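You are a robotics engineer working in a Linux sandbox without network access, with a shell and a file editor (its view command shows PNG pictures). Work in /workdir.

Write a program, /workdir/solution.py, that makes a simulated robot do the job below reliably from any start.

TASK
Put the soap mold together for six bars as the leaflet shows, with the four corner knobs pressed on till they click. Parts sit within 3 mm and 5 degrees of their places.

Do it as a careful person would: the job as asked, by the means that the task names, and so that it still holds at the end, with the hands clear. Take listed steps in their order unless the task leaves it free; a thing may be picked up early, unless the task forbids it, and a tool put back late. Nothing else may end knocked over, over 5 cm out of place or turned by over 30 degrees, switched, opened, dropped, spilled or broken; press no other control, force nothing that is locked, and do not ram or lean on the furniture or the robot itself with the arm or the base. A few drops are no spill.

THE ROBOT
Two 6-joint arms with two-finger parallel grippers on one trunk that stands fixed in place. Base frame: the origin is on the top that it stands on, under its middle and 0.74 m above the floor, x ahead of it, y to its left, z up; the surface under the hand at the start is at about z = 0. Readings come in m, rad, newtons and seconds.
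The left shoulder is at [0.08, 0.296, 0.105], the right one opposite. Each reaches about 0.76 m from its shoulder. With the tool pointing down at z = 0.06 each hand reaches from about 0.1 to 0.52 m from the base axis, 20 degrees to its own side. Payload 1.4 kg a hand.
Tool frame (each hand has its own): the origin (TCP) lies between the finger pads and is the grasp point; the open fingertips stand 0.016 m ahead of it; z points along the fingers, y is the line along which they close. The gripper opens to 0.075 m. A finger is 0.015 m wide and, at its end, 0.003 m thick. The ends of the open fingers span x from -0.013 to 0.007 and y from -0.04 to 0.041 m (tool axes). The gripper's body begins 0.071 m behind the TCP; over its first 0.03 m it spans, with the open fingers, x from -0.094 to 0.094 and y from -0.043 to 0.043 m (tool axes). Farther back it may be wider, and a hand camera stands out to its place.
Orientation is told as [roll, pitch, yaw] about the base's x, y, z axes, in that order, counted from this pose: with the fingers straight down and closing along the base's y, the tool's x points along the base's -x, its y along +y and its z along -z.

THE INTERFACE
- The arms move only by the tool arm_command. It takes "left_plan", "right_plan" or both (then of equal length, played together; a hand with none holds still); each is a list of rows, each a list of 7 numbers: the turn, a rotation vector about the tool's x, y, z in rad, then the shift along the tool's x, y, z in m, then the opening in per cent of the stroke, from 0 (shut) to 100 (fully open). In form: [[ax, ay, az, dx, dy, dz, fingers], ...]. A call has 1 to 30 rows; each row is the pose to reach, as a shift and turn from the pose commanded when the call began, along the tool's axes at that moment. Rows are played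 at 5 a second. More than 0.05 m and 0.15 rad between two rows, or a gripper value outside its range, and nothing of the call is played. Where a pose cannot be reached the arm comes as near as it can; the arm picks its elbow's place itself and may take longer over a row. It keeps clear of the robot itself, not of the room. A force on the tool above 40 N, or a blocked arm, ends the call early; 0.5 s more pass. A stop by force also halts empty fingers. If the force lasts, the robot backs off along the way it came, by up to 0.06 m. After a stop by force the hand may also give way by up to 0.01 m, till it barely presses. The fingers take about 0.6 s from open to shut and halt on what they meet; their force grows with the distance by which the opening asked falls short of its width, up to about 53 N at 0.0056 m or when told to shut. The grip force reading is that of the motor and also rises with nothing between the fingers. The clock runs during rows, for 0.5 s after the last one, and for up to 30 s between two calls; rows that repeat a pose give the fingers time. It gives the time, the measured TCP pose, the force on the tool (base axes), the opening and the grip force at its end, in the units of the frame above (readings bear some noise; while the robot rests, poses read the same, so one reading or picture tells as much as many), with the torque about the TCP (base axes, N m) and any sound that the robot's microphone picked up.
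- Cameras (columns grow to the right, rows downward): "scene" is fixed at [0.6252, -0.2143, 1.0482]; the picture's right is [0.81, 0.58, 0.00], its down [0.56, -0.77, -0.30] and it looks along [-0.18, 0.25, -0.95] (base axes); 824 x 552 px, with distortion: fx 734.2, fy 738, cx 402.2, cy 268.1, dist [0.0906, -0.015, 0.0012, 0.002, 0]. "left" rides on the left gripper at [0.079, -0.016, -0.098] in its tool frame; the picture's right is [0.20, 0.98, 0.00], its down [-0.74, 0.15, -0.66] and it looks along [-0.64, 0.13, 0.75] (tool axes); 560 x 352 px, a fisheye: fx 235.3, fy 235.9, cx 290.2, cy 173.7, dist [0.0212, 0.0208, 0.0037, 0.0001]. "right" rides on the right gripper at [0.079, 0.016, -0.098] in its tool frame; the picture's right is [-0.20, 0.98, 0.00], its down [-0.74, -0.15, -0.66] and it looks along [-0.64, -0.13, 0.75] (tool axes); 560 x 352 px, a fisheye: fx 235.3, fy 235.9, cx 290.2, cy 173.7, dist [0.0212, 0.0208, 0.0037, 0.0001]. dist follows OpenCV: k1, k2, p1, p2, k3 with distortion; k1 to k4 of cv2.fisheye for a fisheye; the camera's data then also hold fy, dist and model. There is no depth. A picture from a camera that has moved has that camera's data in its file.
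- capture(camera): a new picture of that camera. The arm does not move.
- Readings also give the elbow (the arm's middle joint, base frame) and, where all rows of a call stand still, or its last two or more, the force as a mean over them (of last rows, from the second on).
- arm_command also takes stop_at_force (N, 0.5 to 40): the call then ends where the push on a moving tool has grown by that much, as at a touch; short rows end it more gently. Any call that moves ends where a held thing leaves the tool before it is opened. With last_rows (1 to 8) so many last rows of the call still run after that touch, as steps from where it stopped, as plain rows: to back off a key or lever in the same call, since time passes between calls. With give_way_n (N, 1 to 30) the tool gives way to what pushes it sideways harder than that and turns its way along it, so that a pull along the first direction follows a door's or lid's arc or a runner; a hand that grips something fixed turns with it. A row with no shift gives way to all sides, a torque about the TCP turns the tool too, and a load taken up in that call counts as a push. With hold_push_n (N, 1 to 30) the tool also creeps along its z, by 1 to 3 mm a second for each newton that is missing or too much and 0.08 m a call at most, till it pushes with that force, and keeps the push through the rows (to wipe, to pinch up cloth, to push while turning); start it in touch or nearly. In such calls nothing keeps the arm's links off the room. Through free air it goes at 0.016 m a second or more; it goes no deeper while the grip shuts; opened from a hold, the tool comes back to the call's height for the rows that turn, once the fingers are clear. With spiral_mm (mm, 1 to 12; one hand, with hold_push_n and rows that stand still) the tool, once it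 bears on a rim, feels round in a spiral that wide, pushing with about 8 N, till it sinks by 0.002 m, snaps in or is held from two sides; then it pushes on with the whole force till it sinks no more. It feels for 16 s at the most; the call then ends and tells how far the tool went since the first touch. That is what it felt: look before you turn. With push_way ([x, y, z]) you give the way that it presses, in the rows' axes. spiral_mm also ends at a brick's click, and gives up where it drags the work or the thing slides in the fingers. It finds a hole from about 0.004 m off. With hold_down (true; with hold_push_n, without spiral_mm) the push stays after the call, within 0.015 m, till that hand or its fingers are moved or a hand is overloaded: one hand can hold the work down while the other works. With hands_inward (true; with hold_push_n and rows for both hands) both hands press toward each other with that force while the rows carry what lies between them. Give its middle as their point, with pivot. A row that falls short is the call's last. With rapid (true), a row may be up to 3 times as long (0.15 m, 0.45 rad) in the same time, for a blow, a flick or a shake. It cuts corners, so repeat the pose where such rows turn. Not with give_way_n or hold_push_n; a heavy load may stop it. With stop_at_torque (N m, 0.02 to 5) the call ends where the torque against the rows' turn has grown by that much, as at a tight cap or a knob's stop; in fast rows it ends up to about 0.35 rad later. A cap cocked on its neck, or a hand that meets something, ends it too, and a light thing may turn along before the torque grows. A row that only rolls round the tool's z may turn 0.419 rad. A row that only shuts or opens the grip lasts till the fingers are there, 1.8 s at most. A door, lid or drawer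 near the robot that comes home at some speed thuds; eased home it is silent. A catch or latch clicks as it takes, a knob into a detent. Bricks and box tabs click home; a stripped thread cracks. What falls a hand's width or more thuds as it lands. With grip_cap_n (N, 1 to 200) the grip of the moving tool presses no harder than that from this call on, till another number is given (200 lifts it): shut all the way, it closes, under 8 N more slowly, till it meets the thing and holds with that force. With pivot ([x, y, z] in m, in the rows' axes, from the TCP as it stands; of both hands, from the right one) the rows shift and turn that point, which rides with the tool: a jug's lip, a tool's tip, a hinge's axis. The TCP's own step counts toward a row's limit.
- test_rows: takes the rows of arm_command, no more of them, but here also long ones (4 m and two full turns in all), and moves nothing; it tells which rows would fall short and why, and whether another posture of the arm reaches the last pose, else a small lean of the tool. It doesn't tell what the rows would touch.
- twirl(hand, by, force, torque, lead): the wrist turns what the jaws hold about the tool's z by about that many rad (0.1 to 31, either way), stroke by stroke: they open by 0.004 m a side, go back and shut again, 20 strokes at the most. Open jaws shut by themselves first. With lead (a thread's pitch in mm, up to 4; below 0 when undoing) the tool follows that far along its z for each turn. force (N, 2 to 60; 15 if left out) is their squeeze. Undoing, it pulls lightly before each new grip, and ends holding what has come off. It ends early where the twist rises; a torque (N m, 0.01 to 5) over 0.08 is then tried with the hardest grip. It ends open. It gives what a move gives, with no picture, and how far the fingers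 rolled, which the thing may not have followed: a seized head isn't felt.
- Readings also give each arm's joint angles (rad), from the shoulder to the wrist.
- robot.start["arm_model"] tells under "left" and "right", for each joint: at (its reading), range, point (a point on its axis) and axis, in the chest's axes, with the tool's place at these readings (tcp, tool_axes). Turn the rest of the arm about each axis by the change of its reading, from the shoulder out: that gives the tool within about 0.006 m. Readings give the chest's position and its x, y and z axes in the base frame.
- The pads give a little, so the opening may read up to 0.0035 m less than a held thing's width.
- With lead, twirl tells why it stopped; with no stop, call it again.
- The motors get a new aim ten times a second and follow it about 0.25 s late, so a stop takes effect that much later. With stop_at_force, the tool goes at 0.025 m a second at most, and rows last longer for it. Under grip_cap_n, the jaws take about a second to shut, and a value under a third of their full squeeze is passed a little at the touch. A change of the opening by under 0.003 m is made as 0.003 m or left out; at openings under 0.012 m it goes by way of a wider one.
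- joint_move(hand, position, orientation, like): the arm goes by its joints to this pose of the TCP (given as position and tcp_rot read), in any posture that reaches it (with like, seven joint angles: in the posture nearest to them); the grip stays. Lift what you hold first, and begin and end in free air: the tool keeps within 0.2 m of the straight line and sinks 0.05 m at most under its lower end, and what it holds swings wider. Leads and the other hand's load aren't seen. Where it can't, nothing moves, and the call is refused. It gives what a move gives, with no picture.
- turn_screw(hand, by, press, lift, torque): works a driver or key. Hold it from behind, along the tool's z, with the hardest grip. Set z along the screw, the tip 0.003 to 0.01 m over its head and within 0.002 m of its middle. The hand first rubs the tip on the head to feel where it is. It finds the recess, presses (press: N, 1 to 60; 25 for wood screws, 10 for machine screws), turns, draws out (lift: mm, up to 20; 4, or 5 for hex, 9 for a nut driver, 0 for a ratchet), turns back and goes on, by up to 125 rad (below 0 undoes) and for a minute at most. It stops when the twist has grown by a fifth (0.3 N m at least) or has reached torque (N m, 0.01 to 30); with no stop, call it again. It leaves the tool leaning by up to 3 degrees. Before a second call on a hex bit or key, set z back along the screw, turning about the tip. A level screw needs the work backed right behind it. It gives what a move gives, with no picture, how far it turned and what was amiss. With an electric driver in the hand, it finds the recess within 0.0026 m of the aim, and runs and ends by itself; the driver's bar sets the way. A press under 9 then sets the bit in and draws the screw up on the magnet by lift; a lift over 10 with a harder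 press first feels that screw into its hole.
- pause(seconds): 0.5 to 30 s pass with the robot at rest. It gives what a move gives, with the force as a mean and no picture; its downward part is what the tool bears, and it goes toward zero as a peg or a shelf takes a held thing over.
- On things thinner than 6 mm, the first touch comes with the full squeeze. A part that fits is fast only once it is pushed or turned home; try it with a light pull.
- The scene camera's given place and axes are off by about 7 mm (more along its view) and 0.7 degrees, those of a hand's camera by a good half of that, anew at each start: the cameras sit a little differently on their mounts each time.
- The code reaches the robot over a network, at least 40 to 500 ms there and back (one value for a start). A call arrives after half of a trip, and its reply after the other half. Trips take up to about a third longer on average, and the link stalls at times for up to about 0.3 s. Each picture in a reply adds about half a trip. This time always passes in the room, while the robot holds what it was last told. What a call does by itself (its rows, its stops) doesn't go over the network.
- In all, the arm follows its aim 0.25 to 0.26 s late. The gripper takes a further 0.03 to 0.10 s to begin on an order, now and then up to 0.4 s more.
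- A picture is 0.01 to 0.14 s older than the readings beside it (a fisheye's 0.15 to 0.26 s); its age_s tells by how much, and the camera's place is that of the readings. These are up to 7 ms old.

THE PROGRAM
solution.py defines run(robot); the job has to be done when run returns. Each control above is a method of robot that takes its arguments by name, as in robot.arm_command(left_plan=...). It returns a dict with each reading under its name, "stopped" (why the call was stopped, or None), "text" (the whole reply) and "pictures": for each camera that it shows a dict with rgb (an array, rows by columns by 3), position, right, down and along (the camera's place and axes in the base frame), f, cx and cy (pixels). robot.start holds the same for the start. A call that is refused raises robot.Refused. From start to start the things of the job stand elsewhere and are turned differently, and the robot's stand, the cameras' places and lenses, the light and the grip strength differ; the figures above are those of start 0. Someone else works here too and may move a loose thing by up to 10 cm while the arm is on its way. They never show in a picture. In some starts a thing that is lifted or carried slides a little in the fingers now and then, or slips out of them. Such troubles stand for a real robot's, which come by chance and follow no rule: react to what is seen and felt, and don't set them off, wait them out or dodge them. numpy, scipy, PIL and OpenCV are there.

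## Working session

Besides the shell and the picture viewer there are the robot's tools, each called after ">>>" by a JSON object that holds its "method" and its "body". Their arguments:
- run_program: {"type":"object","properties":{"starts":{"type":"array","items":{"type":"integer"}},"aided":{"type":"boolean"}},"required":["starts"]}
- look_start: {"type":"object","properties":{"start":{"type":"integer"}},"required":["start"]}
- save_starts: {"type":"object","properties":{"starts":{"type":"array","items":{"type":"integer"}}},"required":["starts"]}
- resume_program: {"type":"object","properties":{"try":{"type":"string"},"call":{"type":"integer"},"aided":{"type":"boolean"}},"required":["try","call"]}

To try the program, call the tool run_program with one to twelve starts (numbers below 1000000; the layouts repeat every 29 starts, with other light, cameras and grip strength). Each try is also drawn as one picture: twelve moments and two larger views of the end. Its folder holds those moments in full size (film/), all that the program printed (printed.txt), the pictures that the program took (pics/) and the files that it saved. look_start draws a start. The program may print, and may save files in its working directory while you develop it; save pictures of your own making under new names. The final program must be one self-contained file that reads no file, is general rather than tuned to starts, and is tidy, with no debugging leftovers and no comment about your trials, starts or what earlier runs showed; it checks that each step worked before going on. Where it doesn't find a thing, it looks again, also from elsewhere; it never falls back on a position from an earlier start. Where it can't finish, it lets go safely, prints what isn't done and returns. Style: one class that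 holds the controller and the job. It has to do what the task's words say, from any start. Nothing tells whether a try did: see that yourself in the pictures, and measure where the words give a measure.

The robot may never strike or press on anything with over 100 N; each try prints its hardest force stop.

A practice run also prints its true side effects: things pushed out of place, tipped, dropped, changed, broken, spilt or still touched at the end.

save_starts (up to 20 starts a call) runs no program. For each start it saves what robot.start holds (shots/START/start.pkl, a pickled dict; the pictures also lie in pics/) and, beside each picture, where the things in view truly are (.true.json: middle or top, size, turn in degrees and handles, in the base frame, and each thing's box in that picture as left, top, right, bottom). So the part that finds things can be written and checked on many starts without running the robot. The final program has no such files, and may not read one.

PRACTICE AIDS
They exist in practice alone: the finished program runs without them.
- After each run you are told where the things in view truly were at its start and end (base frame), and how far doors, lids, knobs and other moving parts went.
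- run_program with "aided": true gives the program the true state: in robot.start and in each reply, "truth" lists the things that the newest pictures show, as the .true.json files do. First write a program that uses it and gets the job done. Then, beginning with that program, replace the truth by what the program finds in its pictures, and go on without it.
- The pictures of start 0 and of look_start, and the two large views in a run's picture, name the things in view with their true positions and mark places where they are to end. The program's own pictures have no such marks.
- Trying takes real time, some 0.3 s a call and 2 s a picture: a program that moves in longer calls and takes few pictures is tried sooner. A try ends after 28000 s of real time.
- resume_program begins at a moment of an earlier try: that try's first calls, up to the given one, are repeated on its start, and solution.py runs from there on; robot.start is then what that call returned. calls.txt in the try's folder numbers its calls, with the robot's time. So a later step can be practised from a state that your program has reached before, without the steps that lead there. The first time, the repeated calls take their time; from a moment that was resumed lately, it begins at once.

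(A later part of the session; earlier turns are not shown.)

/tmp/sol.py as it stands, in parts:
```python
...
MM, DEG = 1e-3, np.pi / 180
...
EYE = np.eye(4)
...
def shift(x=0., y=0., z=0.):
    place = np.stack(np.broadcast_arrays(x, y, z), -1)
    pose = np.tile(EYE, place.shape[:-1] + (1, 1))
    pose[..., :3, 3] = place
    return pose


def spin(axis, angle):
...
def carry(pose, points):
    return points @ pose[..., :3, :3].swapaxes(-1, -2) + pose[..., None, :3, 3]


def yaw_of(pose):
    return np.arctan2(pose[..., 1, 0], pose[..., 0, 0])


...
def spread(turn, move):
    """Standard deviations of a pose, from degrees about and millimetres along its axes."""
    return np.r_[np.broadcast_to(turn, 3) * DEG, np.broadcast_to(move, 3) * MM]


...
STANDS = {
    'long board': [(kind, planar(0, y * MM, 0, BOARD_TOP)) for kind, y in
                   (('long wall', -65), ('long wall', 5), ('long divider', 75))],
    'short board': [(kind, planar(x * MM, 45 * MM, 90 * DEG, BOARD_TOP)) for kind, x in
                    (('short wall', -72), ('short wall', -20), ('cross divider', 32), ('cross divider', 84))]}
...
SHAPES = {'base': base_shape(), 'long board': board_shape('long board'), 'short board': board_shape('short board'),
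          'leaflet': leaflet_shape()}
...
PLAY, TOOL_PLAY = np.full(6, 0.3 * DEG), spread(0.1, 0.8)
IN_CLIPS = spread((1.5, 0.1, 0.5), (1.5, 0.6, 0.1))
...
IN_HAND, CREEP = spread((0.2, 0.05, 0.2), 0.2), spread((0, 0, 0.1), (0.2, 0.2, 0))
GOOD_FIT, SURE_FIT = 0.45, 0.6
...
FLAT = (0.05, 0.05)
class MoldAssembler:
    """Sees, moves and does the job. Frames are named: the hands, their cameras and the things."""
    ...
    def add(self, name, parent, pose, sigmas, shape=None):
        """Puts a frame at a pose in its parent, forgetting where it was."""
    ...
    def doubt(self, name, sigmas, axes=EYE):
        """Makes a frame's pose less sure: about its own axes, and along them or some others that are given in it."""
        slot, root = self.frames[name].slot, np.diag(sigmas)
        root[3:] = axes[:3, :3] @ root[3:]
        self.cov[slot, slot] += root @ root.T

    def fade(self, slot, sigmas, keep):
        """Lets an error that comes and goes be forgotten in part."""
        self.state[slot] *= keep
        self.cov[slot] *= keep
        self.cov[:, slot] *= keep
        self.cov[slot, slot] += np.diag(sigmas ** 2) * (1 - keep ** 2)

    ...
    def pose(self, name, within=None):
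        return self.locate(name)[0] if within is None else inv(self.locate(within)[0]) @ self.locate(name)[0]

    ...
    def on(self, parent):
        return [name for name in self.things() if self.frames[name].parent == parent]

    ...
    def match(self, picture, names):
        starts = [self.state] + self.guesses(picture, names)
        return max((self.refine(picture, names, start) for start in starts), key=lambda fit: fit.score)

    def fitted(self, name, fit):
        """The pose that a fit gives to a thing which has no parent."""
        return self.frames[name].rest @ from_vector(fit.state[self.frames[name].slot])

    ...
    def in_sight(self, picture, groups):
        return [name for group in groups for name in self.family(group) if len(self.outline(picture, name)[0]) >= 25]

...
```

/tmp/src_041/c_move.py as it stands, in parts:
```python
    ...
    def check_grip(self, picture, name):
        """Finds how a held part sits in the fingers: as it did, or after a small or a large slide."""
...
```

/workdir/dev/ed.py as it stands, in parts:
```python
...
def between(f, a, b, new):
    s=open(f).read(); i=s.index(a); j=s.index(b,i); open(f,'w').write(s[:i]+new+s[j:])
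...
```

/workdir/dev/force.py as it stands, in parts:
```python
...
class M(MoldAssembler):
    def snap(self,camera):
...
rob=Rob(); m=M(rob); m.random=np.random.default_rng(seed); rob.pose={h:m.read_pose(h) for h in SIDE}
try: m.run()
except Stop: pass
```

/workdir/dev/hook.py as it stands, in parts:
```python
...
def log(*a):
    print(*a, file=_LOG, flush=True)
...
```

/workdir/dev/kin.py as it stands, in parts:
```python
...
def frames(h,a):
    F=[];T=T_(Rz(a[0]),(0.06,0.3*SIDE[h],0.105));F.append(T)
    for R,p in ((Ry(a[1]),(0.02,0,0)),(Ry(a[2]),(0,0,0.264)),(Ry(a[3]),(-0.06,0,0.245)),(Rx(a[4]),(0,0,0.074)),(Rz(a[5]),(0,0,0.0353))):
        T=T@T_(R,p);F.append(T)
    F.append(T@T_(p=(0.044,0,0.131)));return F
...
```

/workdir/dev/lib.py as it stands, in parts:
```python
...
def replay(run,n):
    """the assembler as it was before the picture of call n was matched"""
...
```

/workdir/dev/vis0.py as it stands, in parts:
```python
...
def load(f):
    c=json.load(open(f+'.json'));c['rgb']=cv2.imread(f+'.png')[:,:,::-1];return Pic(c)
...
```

View /tmp/v.jpg

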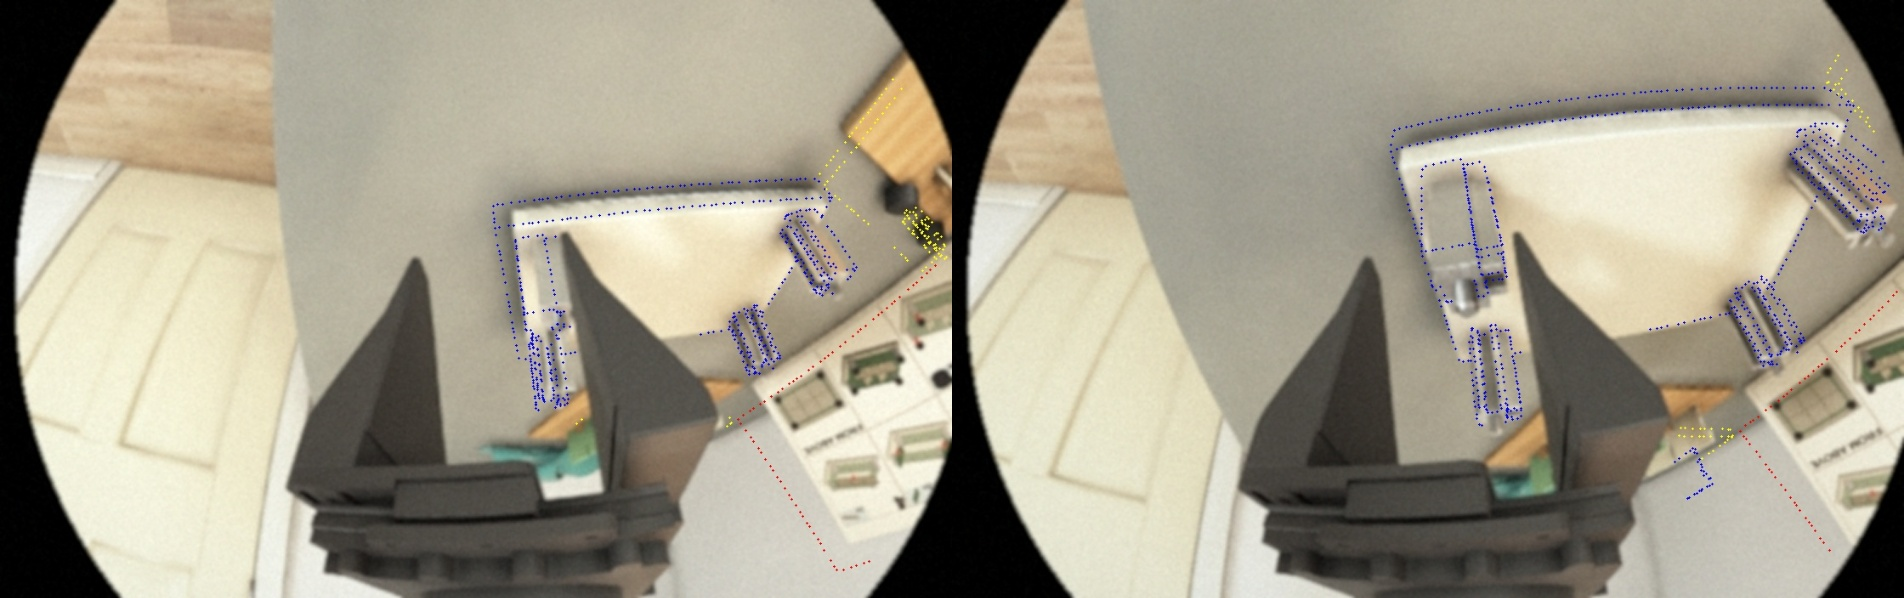

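```bash
cd /workdir/dev; sed -e 's/^try: m.run()/import copy\n_l=M.look\ndef lk(self,hand,target,wide=False):\n    if tags[rob.i][:3]==sys.argv[4]:\n        pic=self.snap(hand); d={k:v for k,v in self.__dict__.items() if k not in ("robot","orderly","lastpic")}; d["frames"]={k:Data(slot=f.slot,parent=f.parent,rest=f.rest,shape=f.shape) for k,f in self.frames.items()}; pickle.dump((d,pic),open("\/tmp\/force\/snap.pkl","wb")); raise Stop\n    return _l(self,hand,target,wide)\nM.look=lk\ntry: m.run()/' force.py > force2.py; export OMP_NUM_THREADS=1 OPENBLAS_NUM_THREADS=1; python3 force2.py 042_start497 130 0 031 | tail -2
cat > q5.py <<'EOF'
from lib import *
import copy
d,pic=pickle.load(open('/tmp/force/snap.pkl','rb'))
for seed in range(4):
  for mv in (0,12,25):
    m=MoldAssembler.__new__(MoldAssembler); m.__dict__.update(copy.deepcopy(d)); m.random=np.random.default_rng(seed)
    names=list(dict.fromkeys(['base']+m.in_sight(pic,['base',*STANDS]))); b0=m.pose('base')
    if mv: m.doubt('base',spread(FLAT+(mv/3,),(mv,mv,0)))
    t=time.time(); fit=m.match(pic,names); b=m.fitted('base',fit)
    print(seed,mv,round(fit.score,1),{n:round(fit.quality[n],2) for n in names},((b-b0)[:2,3]/MM).round(),round((yaw_of(b)-yaw_of(b0))/DEG,1),(fit.state[m.offsets['right']]/DEG).round(1),round(time.time()-t,1))
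EOF
python3 q5.py | sed 's/np.float64//g'
```

```text
028_scene short_board=0.85/340 short_wall_0=0.88/65 short_wall_1=0.88/64 cross_divider_2=0.89/70 cross_divider_3=0.90/68
028_scene leaflet=1.00/141
0 0 13.7 {'base': (0.44), 'short board': (0.27)} [1. 1.] 0.0 [-1.5 -0.3  4.6  6.2  2.  -2.6] 0.6
0 12 29.7 {'base': (0.52), 'short board': (0.42)} [53. 42.] -1.8 [-0.9 -2.8  3.5 -0.9  0.  -1.5] 0.4
0 25 85.2 {'base': (0.68), 'short board': (0.93)} [69. 54.] -5.5 [-0.3 -1.7  1.2 -1.   0.5  0.7] 0.3
1 0 -33.6 {'base': (0.23), 'short board': (0.71)} [-1.  1.] -0.1 [-2.6 -0.5 -1.   1.9 -0.7 -0.7] 0.4
1 12 33.1 {'base': (0.51), 'short board': (0.42)} [50. 24.] -3.1 [-2.3 -1.8  1.9  1.7  1.2 -2.5] 0.4
1 25 83.6 {'base': (0.63), 'short board': (0.91)} [63. 48.] -5.7 [-0.6 -0.6 -0.5  0.6  0.5  0.5] 0.3
2 0 -21.3 {'base': (0.3), 'short board': (0.3)} [2. 1.] 0.2 [-2.4 -0.9  4.6  4.2  4.1  0. ] 0.4
2 12 24.6 {'base': (0.5), 'short board': (0.29)} [46. 19.] -2.0 [-3.  -2.2  2.2  2.1  1.4 -3.8] 0.4
2 25 91.3 {'base': (0.69), 'short board': (0.94)} [70. 54.] -5.4 [-0.3 -1.6  1.1 -1.1  0.3  0.5] 0.4
3 0 -33.7 {'base': (0.24), 'short board': (0.55)} [1. 1.] 0.1 [-2.9 -1.1  1.1  1.9 -0.7  0.8] 0.4
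3 12 23.8 {'base': (0.47), 'short board': (0.42)} [46. 33.] -4.1 [-1.2 -1.6  2.3  0.5 -0.1 -1.4] 0.4
3 25 48.0 {'base': (0.48), 'short board': (0.93)} [65. 46.] -4.2 [-0.2 -0.3  0.7 -1.  -0.2  0.8] 0.4
```

```bash
cd /workdir/runs; python3 - <<'EOF'
import glob,re,collections,numpy as np
Q=collections.defaultdict(list); low=[]
for f in sorted(glob.glob('03[1-9]_*/log.txt')+glob.glob('04*/log.txt')):
    if 'start455' in f and '037' in f or 'start439' in f: continue
    ctx=''
    for l in open(f):
        if l.startswith('>'): ctx=l.split()[1]
        m=re.match(r'\s+#(\d+) t=\d+ (left|right) camera: (.*)',l)
        if m and 'fingers' not in l:
            it=[(a,float(b),int(c)) for a,b,c in re.findall(r'(\S+)=([\d.]+)/(\d+)',m[3])]
            fam=None; F=collections.OrderedDict()
            for a,b,c in it:
                if a in('base','long_board','short_board','leaflet'): fam=a; F[a]=[]
                if fam: F[fam].append((b,c))
            for i,(h,v) in enumerate(F.items()):
                v=np.array(v); q=max(v[0,0],v[:,0]@v[:,1]/v[:,1].sum())
                main=(i==0 and not it[0][0].startswith('knob') and ctx not in('inspect','survey','find_plate')) or (ctx=='put_on')
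                Q[main,h].append(q)
                if q<0.64 and main: low.append((f[:-8],ctx,l.strip()[:130]))
for k,v in sorted(Q.items()):
    v=np.array(v); print(k,len(v),np.percentile(v,[0,.1,1,5,50]).round(2),(v<0.6).sum())
for x in low[:30]: print(*x)
EOF
```

```text
(False, 'base') 780 [0.22 0.41 0.55 0.63 0.74] 27
(False, 'leaflet') 36 [0.36 0.36 0.36 0.38 0.84] 7
(False, 'long_board') 1113 [0.47 0.52 0.64 0.71 0.81] 5
(False, 'short_board') 1222 [0.36 0.38 0.53 0.65 0.75] 19
(True, 'base') 3409 [0.6  0.65 0.68 0.72 0.81] 0
(True, 'long_board') 1008 [0.63 0.63 0.66 0.69 0.78] 0
(True, 'short_board') 632 [0.62 0.63 0.64 0.67 0.74] 0
032_start322 reach_for #299 t=593 right camera: cross_divider_3=0.75/156 short_board=0.63/498
033_start362 reach_for #24 t=64 right camera: base=0.60/408 long_board=0.69/119 long_wall_0=0.68/88 long_wall_1=0.74/81 long_divider_2=0.63/33
037_start445 reach_for #267 t=512 right camera: cross_divider_3=0.77/158 short_board=0.63/500
040_start470 reach_for #68 t=167 left camera: long_board=0.61/454 long_wall_0=0.82/104 long_divider_2=0.53/136
040_start472 push_board #293 t=528 left camera: long_board=0.63/340
043_start497 reach_for #265 t=539 right camera: cross_divider_3=0.73/145 short_board=0.62/435 long_board=0.76/216
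```

```bash
cd /workdir/dev; python3 - <<'EOF'
from ed import *
between(B,'    def learn(self, picture, names, fit=None):','        if good and any(','''    def fitting(self, fit):
        """The things that a fit is good for. The base and the boards calibrate the arms, so they have to fit better."""
        def overall(host):
            names = [name for name in fit.counts if host in (name, self.frames[name].parent)]
            whole = np.average([fit.quality[name] for name in names], 0, [fit.counts[name] + 1 for name in names])
            return max(fit.quality[host], whole)

        poor = {host for host in SHAPES if host in fit.counts and overall(host) < SURE_FIT - 0.02 * (self.setbacks + 1)}
        return [name for name in fit.counts
                if fit.quality[name] > GOOD_FIT and not poor & {name, self.frames[name].parent}]

    def learn(self, picture, names, fit=None):
        """Matches things in a picture, learns from those that fit and returns their names."""
        fit = fit or self.match(picture, names)
        good = self.fitting(fit)
''')
between(C,'        def named(groups):\n','            self.misses += 1','''        picture, group, trials = self.snap(hand), self.frames[target].parent or target, []
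        for name in self.in_sight(picture, self.on(hand)):
            self.check_grip(picture, name)
        for moved in (False, True):
            if moved:
                self.doubt(group, spread(FLAT + (4,), (12, 12, 0)))
                self.doubt(target, 2 * IN_CLIPS)
                self.fade(self.plays[hand], 2 * PLAY, 0.5)
            groups = [group, 'base', *STANDS] if wide or moved else [group]
            names = list(dict.fromkeys([target] + self.in_sight(picture, groups)))
            for name in names:
                self.doubt(name, CREEP)
            fit = self.match(picture, names)
            good = self.fitting(fit)
            trials.append((target in good, fit.score - 8 * moved, self.state.copy(), self.cov.copy(), names, fit))
            if {target} | set(names) & set(SHAPES) <= set(good):
                break
        found, _, self.state, self.cov, names, fit = max(trials, key=lambda trial: trial[:2])
        if len(trials) > 1: log('     moved?', [(trial[0], round(trial[1], 1)) for trial in trials])
        if not found:
''')
EOF
sed -n '/def look(self/,/return picture/p' ../src/c_move.py
cat > q6.py <<'EOF'
"""a thing is moved unseen before a look: old and new logic"""
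from lib import *
import re,copy,collections
_log=log
def log(*a): pass
class Old(MoldAssembler):
    def fitting(self,fit): return [n for n in fit.counts if fit.quality[n]>GOOD_FIT]
    def look(self, hand, target, wide=False):
        def named(groups): return list(dict.fromkeys([target] + self.in_sight(picture, groups)))
        picture, group = self.snap(hand), self.frames[target].parent or target
        names = named([group, 'base', *STANDS] if wide else [group])
        fit = self.match(picture, names)
        if fit.quality[target] < GOOD_FIT:
            self.doubt(group, spread(FLAT + (4,), (12, 12, 0))); self.doubt(target, 2 * IN_CLIPS); self.fade(self.plays[hand], 2 * PLAY, 0.5)
            names = named([group, 'base', *STANDS]); fit = self.match(picture, names)
        if fit.quality[target] < GOOD_FIT: raise RuntimeError
        self.learn(picture, names, fit)
cases=[]
for f in sorted(glob.glob('/workdir/runs/04[01]_*/log.txt')+glob.glob('/workdir/runs/037_*/log.txt')):
    if 'start439' in f or '037_start455' in f: continue
    L=open(f).read().split('\n'); seen=set()
    for i,l in enumerate(L):
        a=re.match(r"> (reach_for|insert|put_on) #\d+ t=\d+ \['(\w+)', '([^']+)'",l)
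        if not a: continue
        b=next((re.match(r'  #(\d+) t',x) for x in L[i+1:i+4] if re.match(r'  #(\d+) t=\d+ (left|right)',x)),None)
        if not b: continue
        first=a[2] not in seen; seen.add(a[2])
        if a[1]=='reach_for' and (a[3]=='base' or first): cases.append((f.split('/')[-2],int(b[1]),a[2],a[3],True,'first' if first else 'later'))
        elif a[1]!='reach_for' and hash((f,i))%12==0: cases.append((f.split('/')[-2],int(b[1]),a[2],'base',False,'insert'))
part=int(sys.argv[1]); rnd=np.random.default_rng(part); S=collections.defaultdict(collections.Counter)
for run,n,hand,target,wide,kind in cases[part::2]:
    m0,pic,_=replay(run,n); m0.misses=0
    def make(cls,move):
        m=cls.__new__(cls); m.__dict__.update({k:(v.copy() if isinstance(v,np.ndarray) else v) for k,v in m0.__dict__.items()}); m.frames={k:Data(**vars(f)) for k,f in m0.frames.items()}
        m.random=np.random.default_rng(5); m.snap=lambda c:pic; m.check_grip=lambda *a:None
        m.frames['base'].rest=move@m.frames['base'].rest
        try: m.look(hand,target,wide)
        except RuntimeError: return None
        return m
    clean=make(MoldAssembler,EYE)
    if clean is None: print('clean fails',run,n); continue
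    for k in range(2):
        d=rnd.uniform(0.01,0.1); a=rnd.uniform(0,6.3); c=shift(*m0.pose('base')[:3,3])
        move=shift(d*np.cos(a),d*np.sin(a))@c@spin(Z,rnd.uniform(-10,10)*DEG)@inv(c); out=[]
        for cls in (Old,MoldAssembler):
            m=make(cls,move)
            if m is None: r='mishap'
            else:
                rel=norm(carry(m.pose(target,hand),np.array([[.05,0,.04]]))-carry(clean.pose(target,hand),np.array([[.05,0,.04]])))/MM
                cal=norm((m.pose(hand)-clean.pose(hand))[:3,3])/MM
                r='false' if rel>4 else 'skewed' if cal>8 else 'ok'
            S[kind+(' base' if target=='base' else ' other'),cls.__name__][r]+=1; out.append(r)
        if out[1] in('false','skewed'): print(run,n,hand,target,kind,round(d/MM),out,round(rel,1),round(cal,1),flush=True)
for k in sorted(S): print(k,dict(S[k]))
EOF
export OMP_NUM_THREADS=1 OPENBLAS_NUM_THREADS=1; (timeout 570 python3 q6.py 0 > /tmp/q6_0.txt 2>&1 &) ; sleep 2; timeout 565 python3 q6.py 1 > /tmp/q6_1.txt 2>&1; sleep 5; cat /tmp/q6_0.txt /tmp/q6_1.txt
```

```text
    def look(self, hand, target, wide=False):
        """Takes a picture with a hand's camera and matches what the hand holds, a thing and its neighbours."""
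        picture, group, trials = self.snap(hand), self.frames[target].parent or target, []
        for name in self.in_sight(picture, self.on(hand)):
            self.check_grip(picture, name)
        for moved in (False, True):
            if moved:
                self.doubt(group, spread(FLAT + (4,), (12, 12, 0)))
                self.doubt(target, 2 * IN_CLIPS)
                self.fade(self.plays[hand], 2 * PLAY, 0.5)
            groups = [group, 'base', *STANDS] if wide or moved else [group]
            names = list(dict.fromkeys([target] + self.in_sight(picture, groups)))
            for name in names:
                self.doubt(name, CREEP)
            fit = self.match(picture, names)
            good = self.fitting(fit)
            trials.append((target in good, fit.score - 8 * moved, self.state.copy(), self.cov.copy(), names, fit))
            if {target} | set(names) & set(SHAPES) <= set(good):
                break
        found, _, self.state, self.cov, names, fit = max(trials, key=lambda trial: trial[:2])
        if len(trials) > 1: log('     moved?', [(trial[0], round(trial[1], 1)) for trial in trials])
        if not found:
            self.misses += 1
            if self.misses % 3 == 0:
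                self.unlearn()
            if target[:-2] in PLATES and group not in SIDE:
                self.lose(target)
            raise RuntimeError(f'the {target} is not where it was expected')
        self.misses = 0
        self.learn(picture, names, fit)
        return picture
     moved? [(False, np.float64(1.2)), (False, np.float64(-3.0))]
     moved? [(False, np.float64(73.4)), (True, np.float64(202.9))]
     moved? [(False, np.float64(10.4)), (False, np.float64(73.1))]
037_start410 314 right base insert 26 ['skewed', 'skewed'] 1.1 17.7
     moved? [(False, np.float64(19.9)), (False, np.float64(43.5))]
     moved? [(False, np.float64(33.5)), (True, np.float64(173.3))]
     moved? [(False, np.float64(-36.6)), (False, np.float64(36.0))]
     moved? [(False, np.float64(-41.7)), (False, np.float64(49.6))]
     moved? [(False, np.float64(-4.0)), (False, np.float64(40.5))]
     moved? [(False, np.float64(43.0)), (False, np.float64(54.5))]
     moved? [(False, np.float64(7.3)), (False, np.float64(56.6))]
     moved? [(False, np.float64(16.6)), (False, np.float64(26.8))]
     moved? [(False, np.float64(63.1)), (True, np.float64(175.0))]
     moved? [(False, np.float64(97.9)), (True, np.float64(130.2))]
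037_start458 10 left base first 19 ['false', 'false'] 12.7 3.1
     moved? [(False, np.float64(-13.5)), (False, np.float64(27.1))]
     moved? [(False, np.float64(-36.5)), (False, np.float64(-30.2))]
     moved? [(False, np.float64(-46.4)), (False, np.float64(61.3))]
     moved? [(False, np.float64(-53.3)), (False, np.float64(63.6))]
     moved? [(False, np.float64(39.5)), (True, np.float64(159.0))]
     moved? [(False, np.float64(12.9)), (False, np.float64(8.4))]
040_start464 281 right base insert 14 ['skewed', 'skewed'] 3.0 10.1
     moved? [(False, np.float64(7.0)), (True, np.float64(148.2))]
040_start464 281 right base insert 13 ['false', 'false'] 6.9 4.1
     moved? [(False, np.float64(24.1)), (False, np.float64(26.1))]
     moved? [(False, np.float64(42.3)), (False, np.float64(46.3))]
     moved? [(False, np.float64(97.7)), (True, np.float64(94.6))]
040_start469 10 left base first 83 ['false', 'false'] 78.0 0.4
     moved? [(False, np.float64(37.0)), (False, np.float64(75.9))]
     moved? [(False, np.float64(-23.2)), (False, np.float64(-12.8))]
     moved? [(False, np.float64(-45.4)), (False, np.float64(51.7))]
     moved? [(False, np.float64(35.2)), (False, np.float64(56.6))]
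     moved? [(False, np.float64(94.2)), (False, np.float64(83.8))]
     moved? [(False, np.float64(-71.5)), (False, np.float64(-1.8))]
040_start471 385 right base insert 15 ['skewed', 'skewed'] 1.1 13.2
     moved? [(False, np.float64(4.3)), (False, np.float64(9.0))]
     moved? [(False, np.float64(85.4)), (True, np.float64(155.6))]
     moved? [(False, np.float64(-27.2)), (True, np.float64(225.8))]
     moved? [(False, np.float64(-75.5)), (True, np.float64(227.9))]
     moved? [(False, np.float64(3.2)), (False, np.float64(-0.2))]
     moved? [(False, np.float64(50.6)), (False, np.float64(52.1))]
     moved? [(False, np.float64(-7.2)), (True, np.float64(66.3))]
037_start443 123 left base insert 56 ['skewed', 'skewed'] 0.7 13.8
     moved? [(False, np.float64(-1.9)), (False, np.float64(-10.3))]
     moved? [(False, np.float64(66.5)), (False, np.float64(81.0))]
     moved? [(False, np.float64(83.1)), (False, np.float64(76.5))]
     moved? [(False, np.float64(26.2)), (True, np.float64(49.5))]
037_start450 108 left base insert 23 ['false', 'false'] 4.9 1.2
     moved? [(False, np.float64(-46.3)), (False, np.float64(-28.4))]
     moved? [(False, np.float64(4.2)), (True, np.float64(214.3))]
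     moved? [(False, np.float64(11.5)), (False, np.float64(51.5))]
     moved? [(False, np.float64(-32.0)), (True, np.float64(255.2))]
     moved? [(False, np.float64(-13.9)), (False, np.float64(103.6))]
     moved? [(False, np.float64(76.3)), (False, np.float64(99.1))]
     moved? [(False, np.float64(40.1)), (False, np.float64(45.8))]
     moved? [(False, np.float64(57.5)), (False, np.float64(54.0))]
     moved? [(False, np.float64(104.1)), (True, np.float64(145.8))]
     moved? [(False, np.float64(42.0)), (False, np.float64(50.4))]
     moved? [(False, np.float64(30.4)), (False, np.float64(113.0))]
     moved? [(False, np.float64(5.7)), (False, np.float64(9.0))]
     moved? [(False, np.float64(97.5)), (True, np.float64(157.9))]
     moved? [(False, np.float64(71.0)), (True, np.float64(178.3))]
     moved? [(False, np.float64(-5.1)), (False, np.float64(-8.0))]
     moved? [(False, np.float64(18.0)), (False, np.float64(42.1))]
     moved? [(False, np.float64(56.3)), (False, np.float64(71.4))]
     moved? [(False, np.float64(-25.2)), (False, np.float64(7.8))]
040_start465 99 left base insert 17 ['false', 'false'] 14.4 9.1
     moved? [(False, np.float64(68.2)), (False, np.float64(61.0))]
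     moved? [(False, np.float64(35.6)), (False, np.float64(64.9))]
     moved? [(False, np.float64(22.5)), (False, np.float64(20.0))]
     moved? [(False, np.float64(27.0)), (False, np.float64(54.4))]
     moved? [(False, np.float64(-4.5)), (False, np.float64(-5.5))]
     moved? [(False, np.float64(-18.6)), (False, np.float64(-20.5))]
     moved? [(False, np.float64(32.2)), (False, np.float64(33.1))]
     moved? [(False, np.float64(72.8)), (False, np.float64(74.4))]
     moved? [(False, np.float64(-24.3)), (False, np.float64(42.5))]
     moved? [(False, np.float64(0.7)), (True, np.float64(135.0))]
040_start472 350 right base insert 38 ['false', 'false'] 6.1 0.7
     moved? [(False, np.float64(52.2)), (False, np.float64(49.0))]
     moved? [(False, np.float64(85.9)), (False, np.float64(86.7))]
     moved? [(False, np.float64(16.1)), (False, np.float64(48.9))]
     moved? [(False, np.float64(7.2)), (False, np.float64(45.9))]
     moved? [(False, np.float64(144.2)), (False, np.float64(153.7))]
     moved? [(False, np.float64(93.7)), (False, np.float64(131.7))]
     moved? [(False, np.float64(3.4)), (False, np.float64(104.9))]
     moved? [(False, np.float64(5.2)), (True, np.float64(155.7))]
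     moved? [(False, np.float64(23.3)), (True, np.float64(122.2))]
     moved? [(False, np.float64(40.6)), (False, np.float64(27.7))]
     moved? [(False, np.float64(69.5)), (True, np.float64(144.3))]
     moved? [(False, np.float64(8.5)), (False, np.float64(22.0))]
     moved? [(False, np.float64(-44.6)), (False, np.float64(27.1))]
     moved? [(False, np.float64(-54.0)), (False, np.float64(8.0))]
     moved? [(False, np.float64(12.9)), (True, np.float64(110.8))]
     moved? [(False, np.float64(-1.8)), (False, np.float64(13.6))]
     moved? [(False, np.float64(42.2)), (False, np.float64(50.7))]
     moved? [(False, np.float64(56.5)), (False, np.float64(54.1))]
     moved? [(False, np.float64(33.5)), (True, np.float64(145.9))]
     moved? [(False, np.float64(-13.0)), (False, np.float64(51.7))]
     moved? [(False, np.float64(68.2)), (True, np.float64(224.0))]
     moved? [(False, np.float64(65.1)), (False, np.float64(60.1))]
     moved? [(False, np.float64(-46.0)), (False, np.float64(19.7))]
     moved? [(False, np.float64(22.9)), (True, np.float64(183.7))]
('first base', 'MoldAssembler') {'mishap': 27, 'ok': 7}
('first base', 'Old') {'mishap': 22, 'false': 10, 'ok': 2}
('first other', 'MoldAssembler') {'ok': 30}
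('first other', 'Old') {'ok': 30}
('insert base', 'MoldAssembler') {'ok': 6, 'skewed': 1, 'mishap': 10, 'false': 3}
('insert base', 'Old') {'ok': 5, 'skewed': 2, 'mishap': 9, 'false': 4}
('later base', 'MoldAssembler') {'mishap': 8, 'ok': 2}
('later base', 'Old') {'mishap': 7, 'ok': 3}
```

```bash
sleep 20; grep -v "moved?" /tmp/q6_0.txt; echo; grep -v "moved?" /tmp/q6_1.txt | grep -v "^("; pgrep -f q6.py
```

```text
037_start410 314 right base insert 26 ['skewed', 'skewed'] 1.1 17.7
037_start458 10 left base first 19 ['false', 'false'] 12.7 3.1
040_start464 281 right base insert 14 ['skewed', 'skewed'] 3.0 10.1
040_start464 281 right base insert 13 ['false', 'false'] 6.9 4.1
040_start469 10 left base first 83 ['false', 'false'] 78.0 0.4
040_start471 385 right base insert 15 ['skewed', 'skewed'] 1.1 13.2
('first base', 'MoldAssembler') {'mishap': 26, 'ok': 8, 'false': 2}
('first base', 'Old') {'mishap': 24, 'false': 7, 'ok': 5}
('first other', 'MoldAssembler') {'ok': 32}
('first other', 'Old') {'ok': 32}
('insert base', 'MoldAssembler') {'mishap': 13, 'skewed': 3, 'false': 1, 'ok': 5}
('insert base', 'Old') {'mishap': 13, 'skewed': 3, 'false': 1, 'ok': 5}
('later base', 'MoldAssembler') {'mishap': 5, 'ok': 3}
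('later base', 'Old') {'false': 1, 'mishap': 3, 'ok': 4}

037_start443 123 left base insert 56 ['skewed', 'skewed'] 0.7 13.8
037_start450 108 left base insert 23 ['false', 'false'] 4.9 1.2
040_start465 99 left base insert 17 ['false', 'false'] 14.4 9.1
040_start472 350 right base insert 38 ['false', 'false'] 6.1 0.7
```

```bash
cd /workdir; ls; wc -l src/*.py; diff -r /tmp/src_041 src; cat dev/build.sh; cat dev/ed.py
```

```text
__pycache__
dev
pics
runs
shots
solution.py
src
start0
   581 src/a_head.py
   519 src/b_see.py
   368 src/c_move.py
   772 src/d_job.py
     4 src/e_tail.py
  2244 total
diff -r /tmp/src_041/b_see.py src/b_see.py
238a239,249
>     def fitting(self, fit):
>         """The things that a fit is good for. The base and the boards calibrate the arms, so they have to fit better."""
>         def overall(host):
>             names = [name for name in fit.counts if host in (name, self.frames[name].parent)]
>             whole = np.average([fit.quality[name] for name in names], 0, [fit.counts[name] + 1 for name in names])
>             return max(fit.quality[host], whole)
> 
>         poor = {host for host in SHAPES if host in fit.counts and overall(host) < SURE_FIT - 0.02 * (self.setbacks + 1)}
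>         return [name for name in fit.counts
>                 if fit.quality[name] > GOOD_FIT and not poor & {name, self.frames[name].parent}]
> 
242c253
<         good = [name for name in names if fit.quality[name] > GOOD_FIT]
---
>         good = self.fitting(fit)
diff -r /tmp/src_041/c_move.py src/c_move.py
29,32c29
<         def named(groups):
<             return list(dict.fromkeys([target] + self.in_sight(picture, groups)))
< 
<         picture, group = self.snap(hand), self.frames[target].parent or target
---
>         picture, group, trials = self.snap(hand), self.frames[target].parent or target, []
35,43c32,40
<         names = named([group, 'base', *STANDS] if wide else [group])
<         for name in names:
<             self.doubt(name, CREEP)
<         fit = self.match(picture, names)
<         if fit.quality[target] < GOOD_FIT:
<             self.doubt(group, spread(FLAT + (4,), (12, 12, 0)))
<             self.doubt(target, 2 * IN_CLIPS)
<             self.fade(self.plays[hand], 2 * PLAY, 0.5)
<             names = named([group, 'base', *STANDS])
---
>         for moved in (False, True):
>             if moved:
>                 self.doubt(group, spread(FLAT + (4,), (12, 12, 0)))
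>                 self.doubt(target, 2 * IN_CLIPS)
>                 self.fade(self.plays[hand], 2 * PLAY, 0.5)
>             groups = [group, 'base', *STANDS] if wide or moved else [group]
>             names = list(dict.fromkeys([target] + self.in_sight(picture, groups)))
>             for name in names:
>                 self.doubt(name, CREEP)
45c42,48
<         if fit.quality[target] < GOOD_FIT:
---
>             good = self.fitting(fit)
>             trials.append((target in good, fit.score - 8 * moved, self.state.copy(), self.cov.copy(), names, fit))
>             if {target} | set(names) & set(SHAPES) <= set(good):
>                 break
>         found, _, self.state, self.cov, names, fit = max(trials, key=lambda trial: trial[:2])
>         if len(trials) > 1: log('     moved?', [(trial[0], round(trial[1], 1)) for trial in trials])
>         if not found:
#!/bin/bash
cd /workdir
if [ "$1" = final ]; then cat src/[a-e]_*.py | grep -v -E '^ *(if .*: )?log\(|self\.mishap_hook\(\)' > solution.py; else cat src/[a-e]_*.py dev/hook.py $1 > solution.py; fi
python3 -m py_compile solution.py && wc -l solution.py
def sub(f, a, b):
    s=open(f).read(); assert s.count(a)==1,(f,a,s.count(a)); open(f,'w').write(s.replace(a,b))
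def between(f, a, b, new):
    s=open(f).read(); i=s.index(a); j=s.index(b,i); open(f,'w').write(s[:i]+new+s[j:])
A,B,C,D=['/workdir/src/'+x for x in ('a_head.py','b_see.py','c_move.py','d_job.py')]
```

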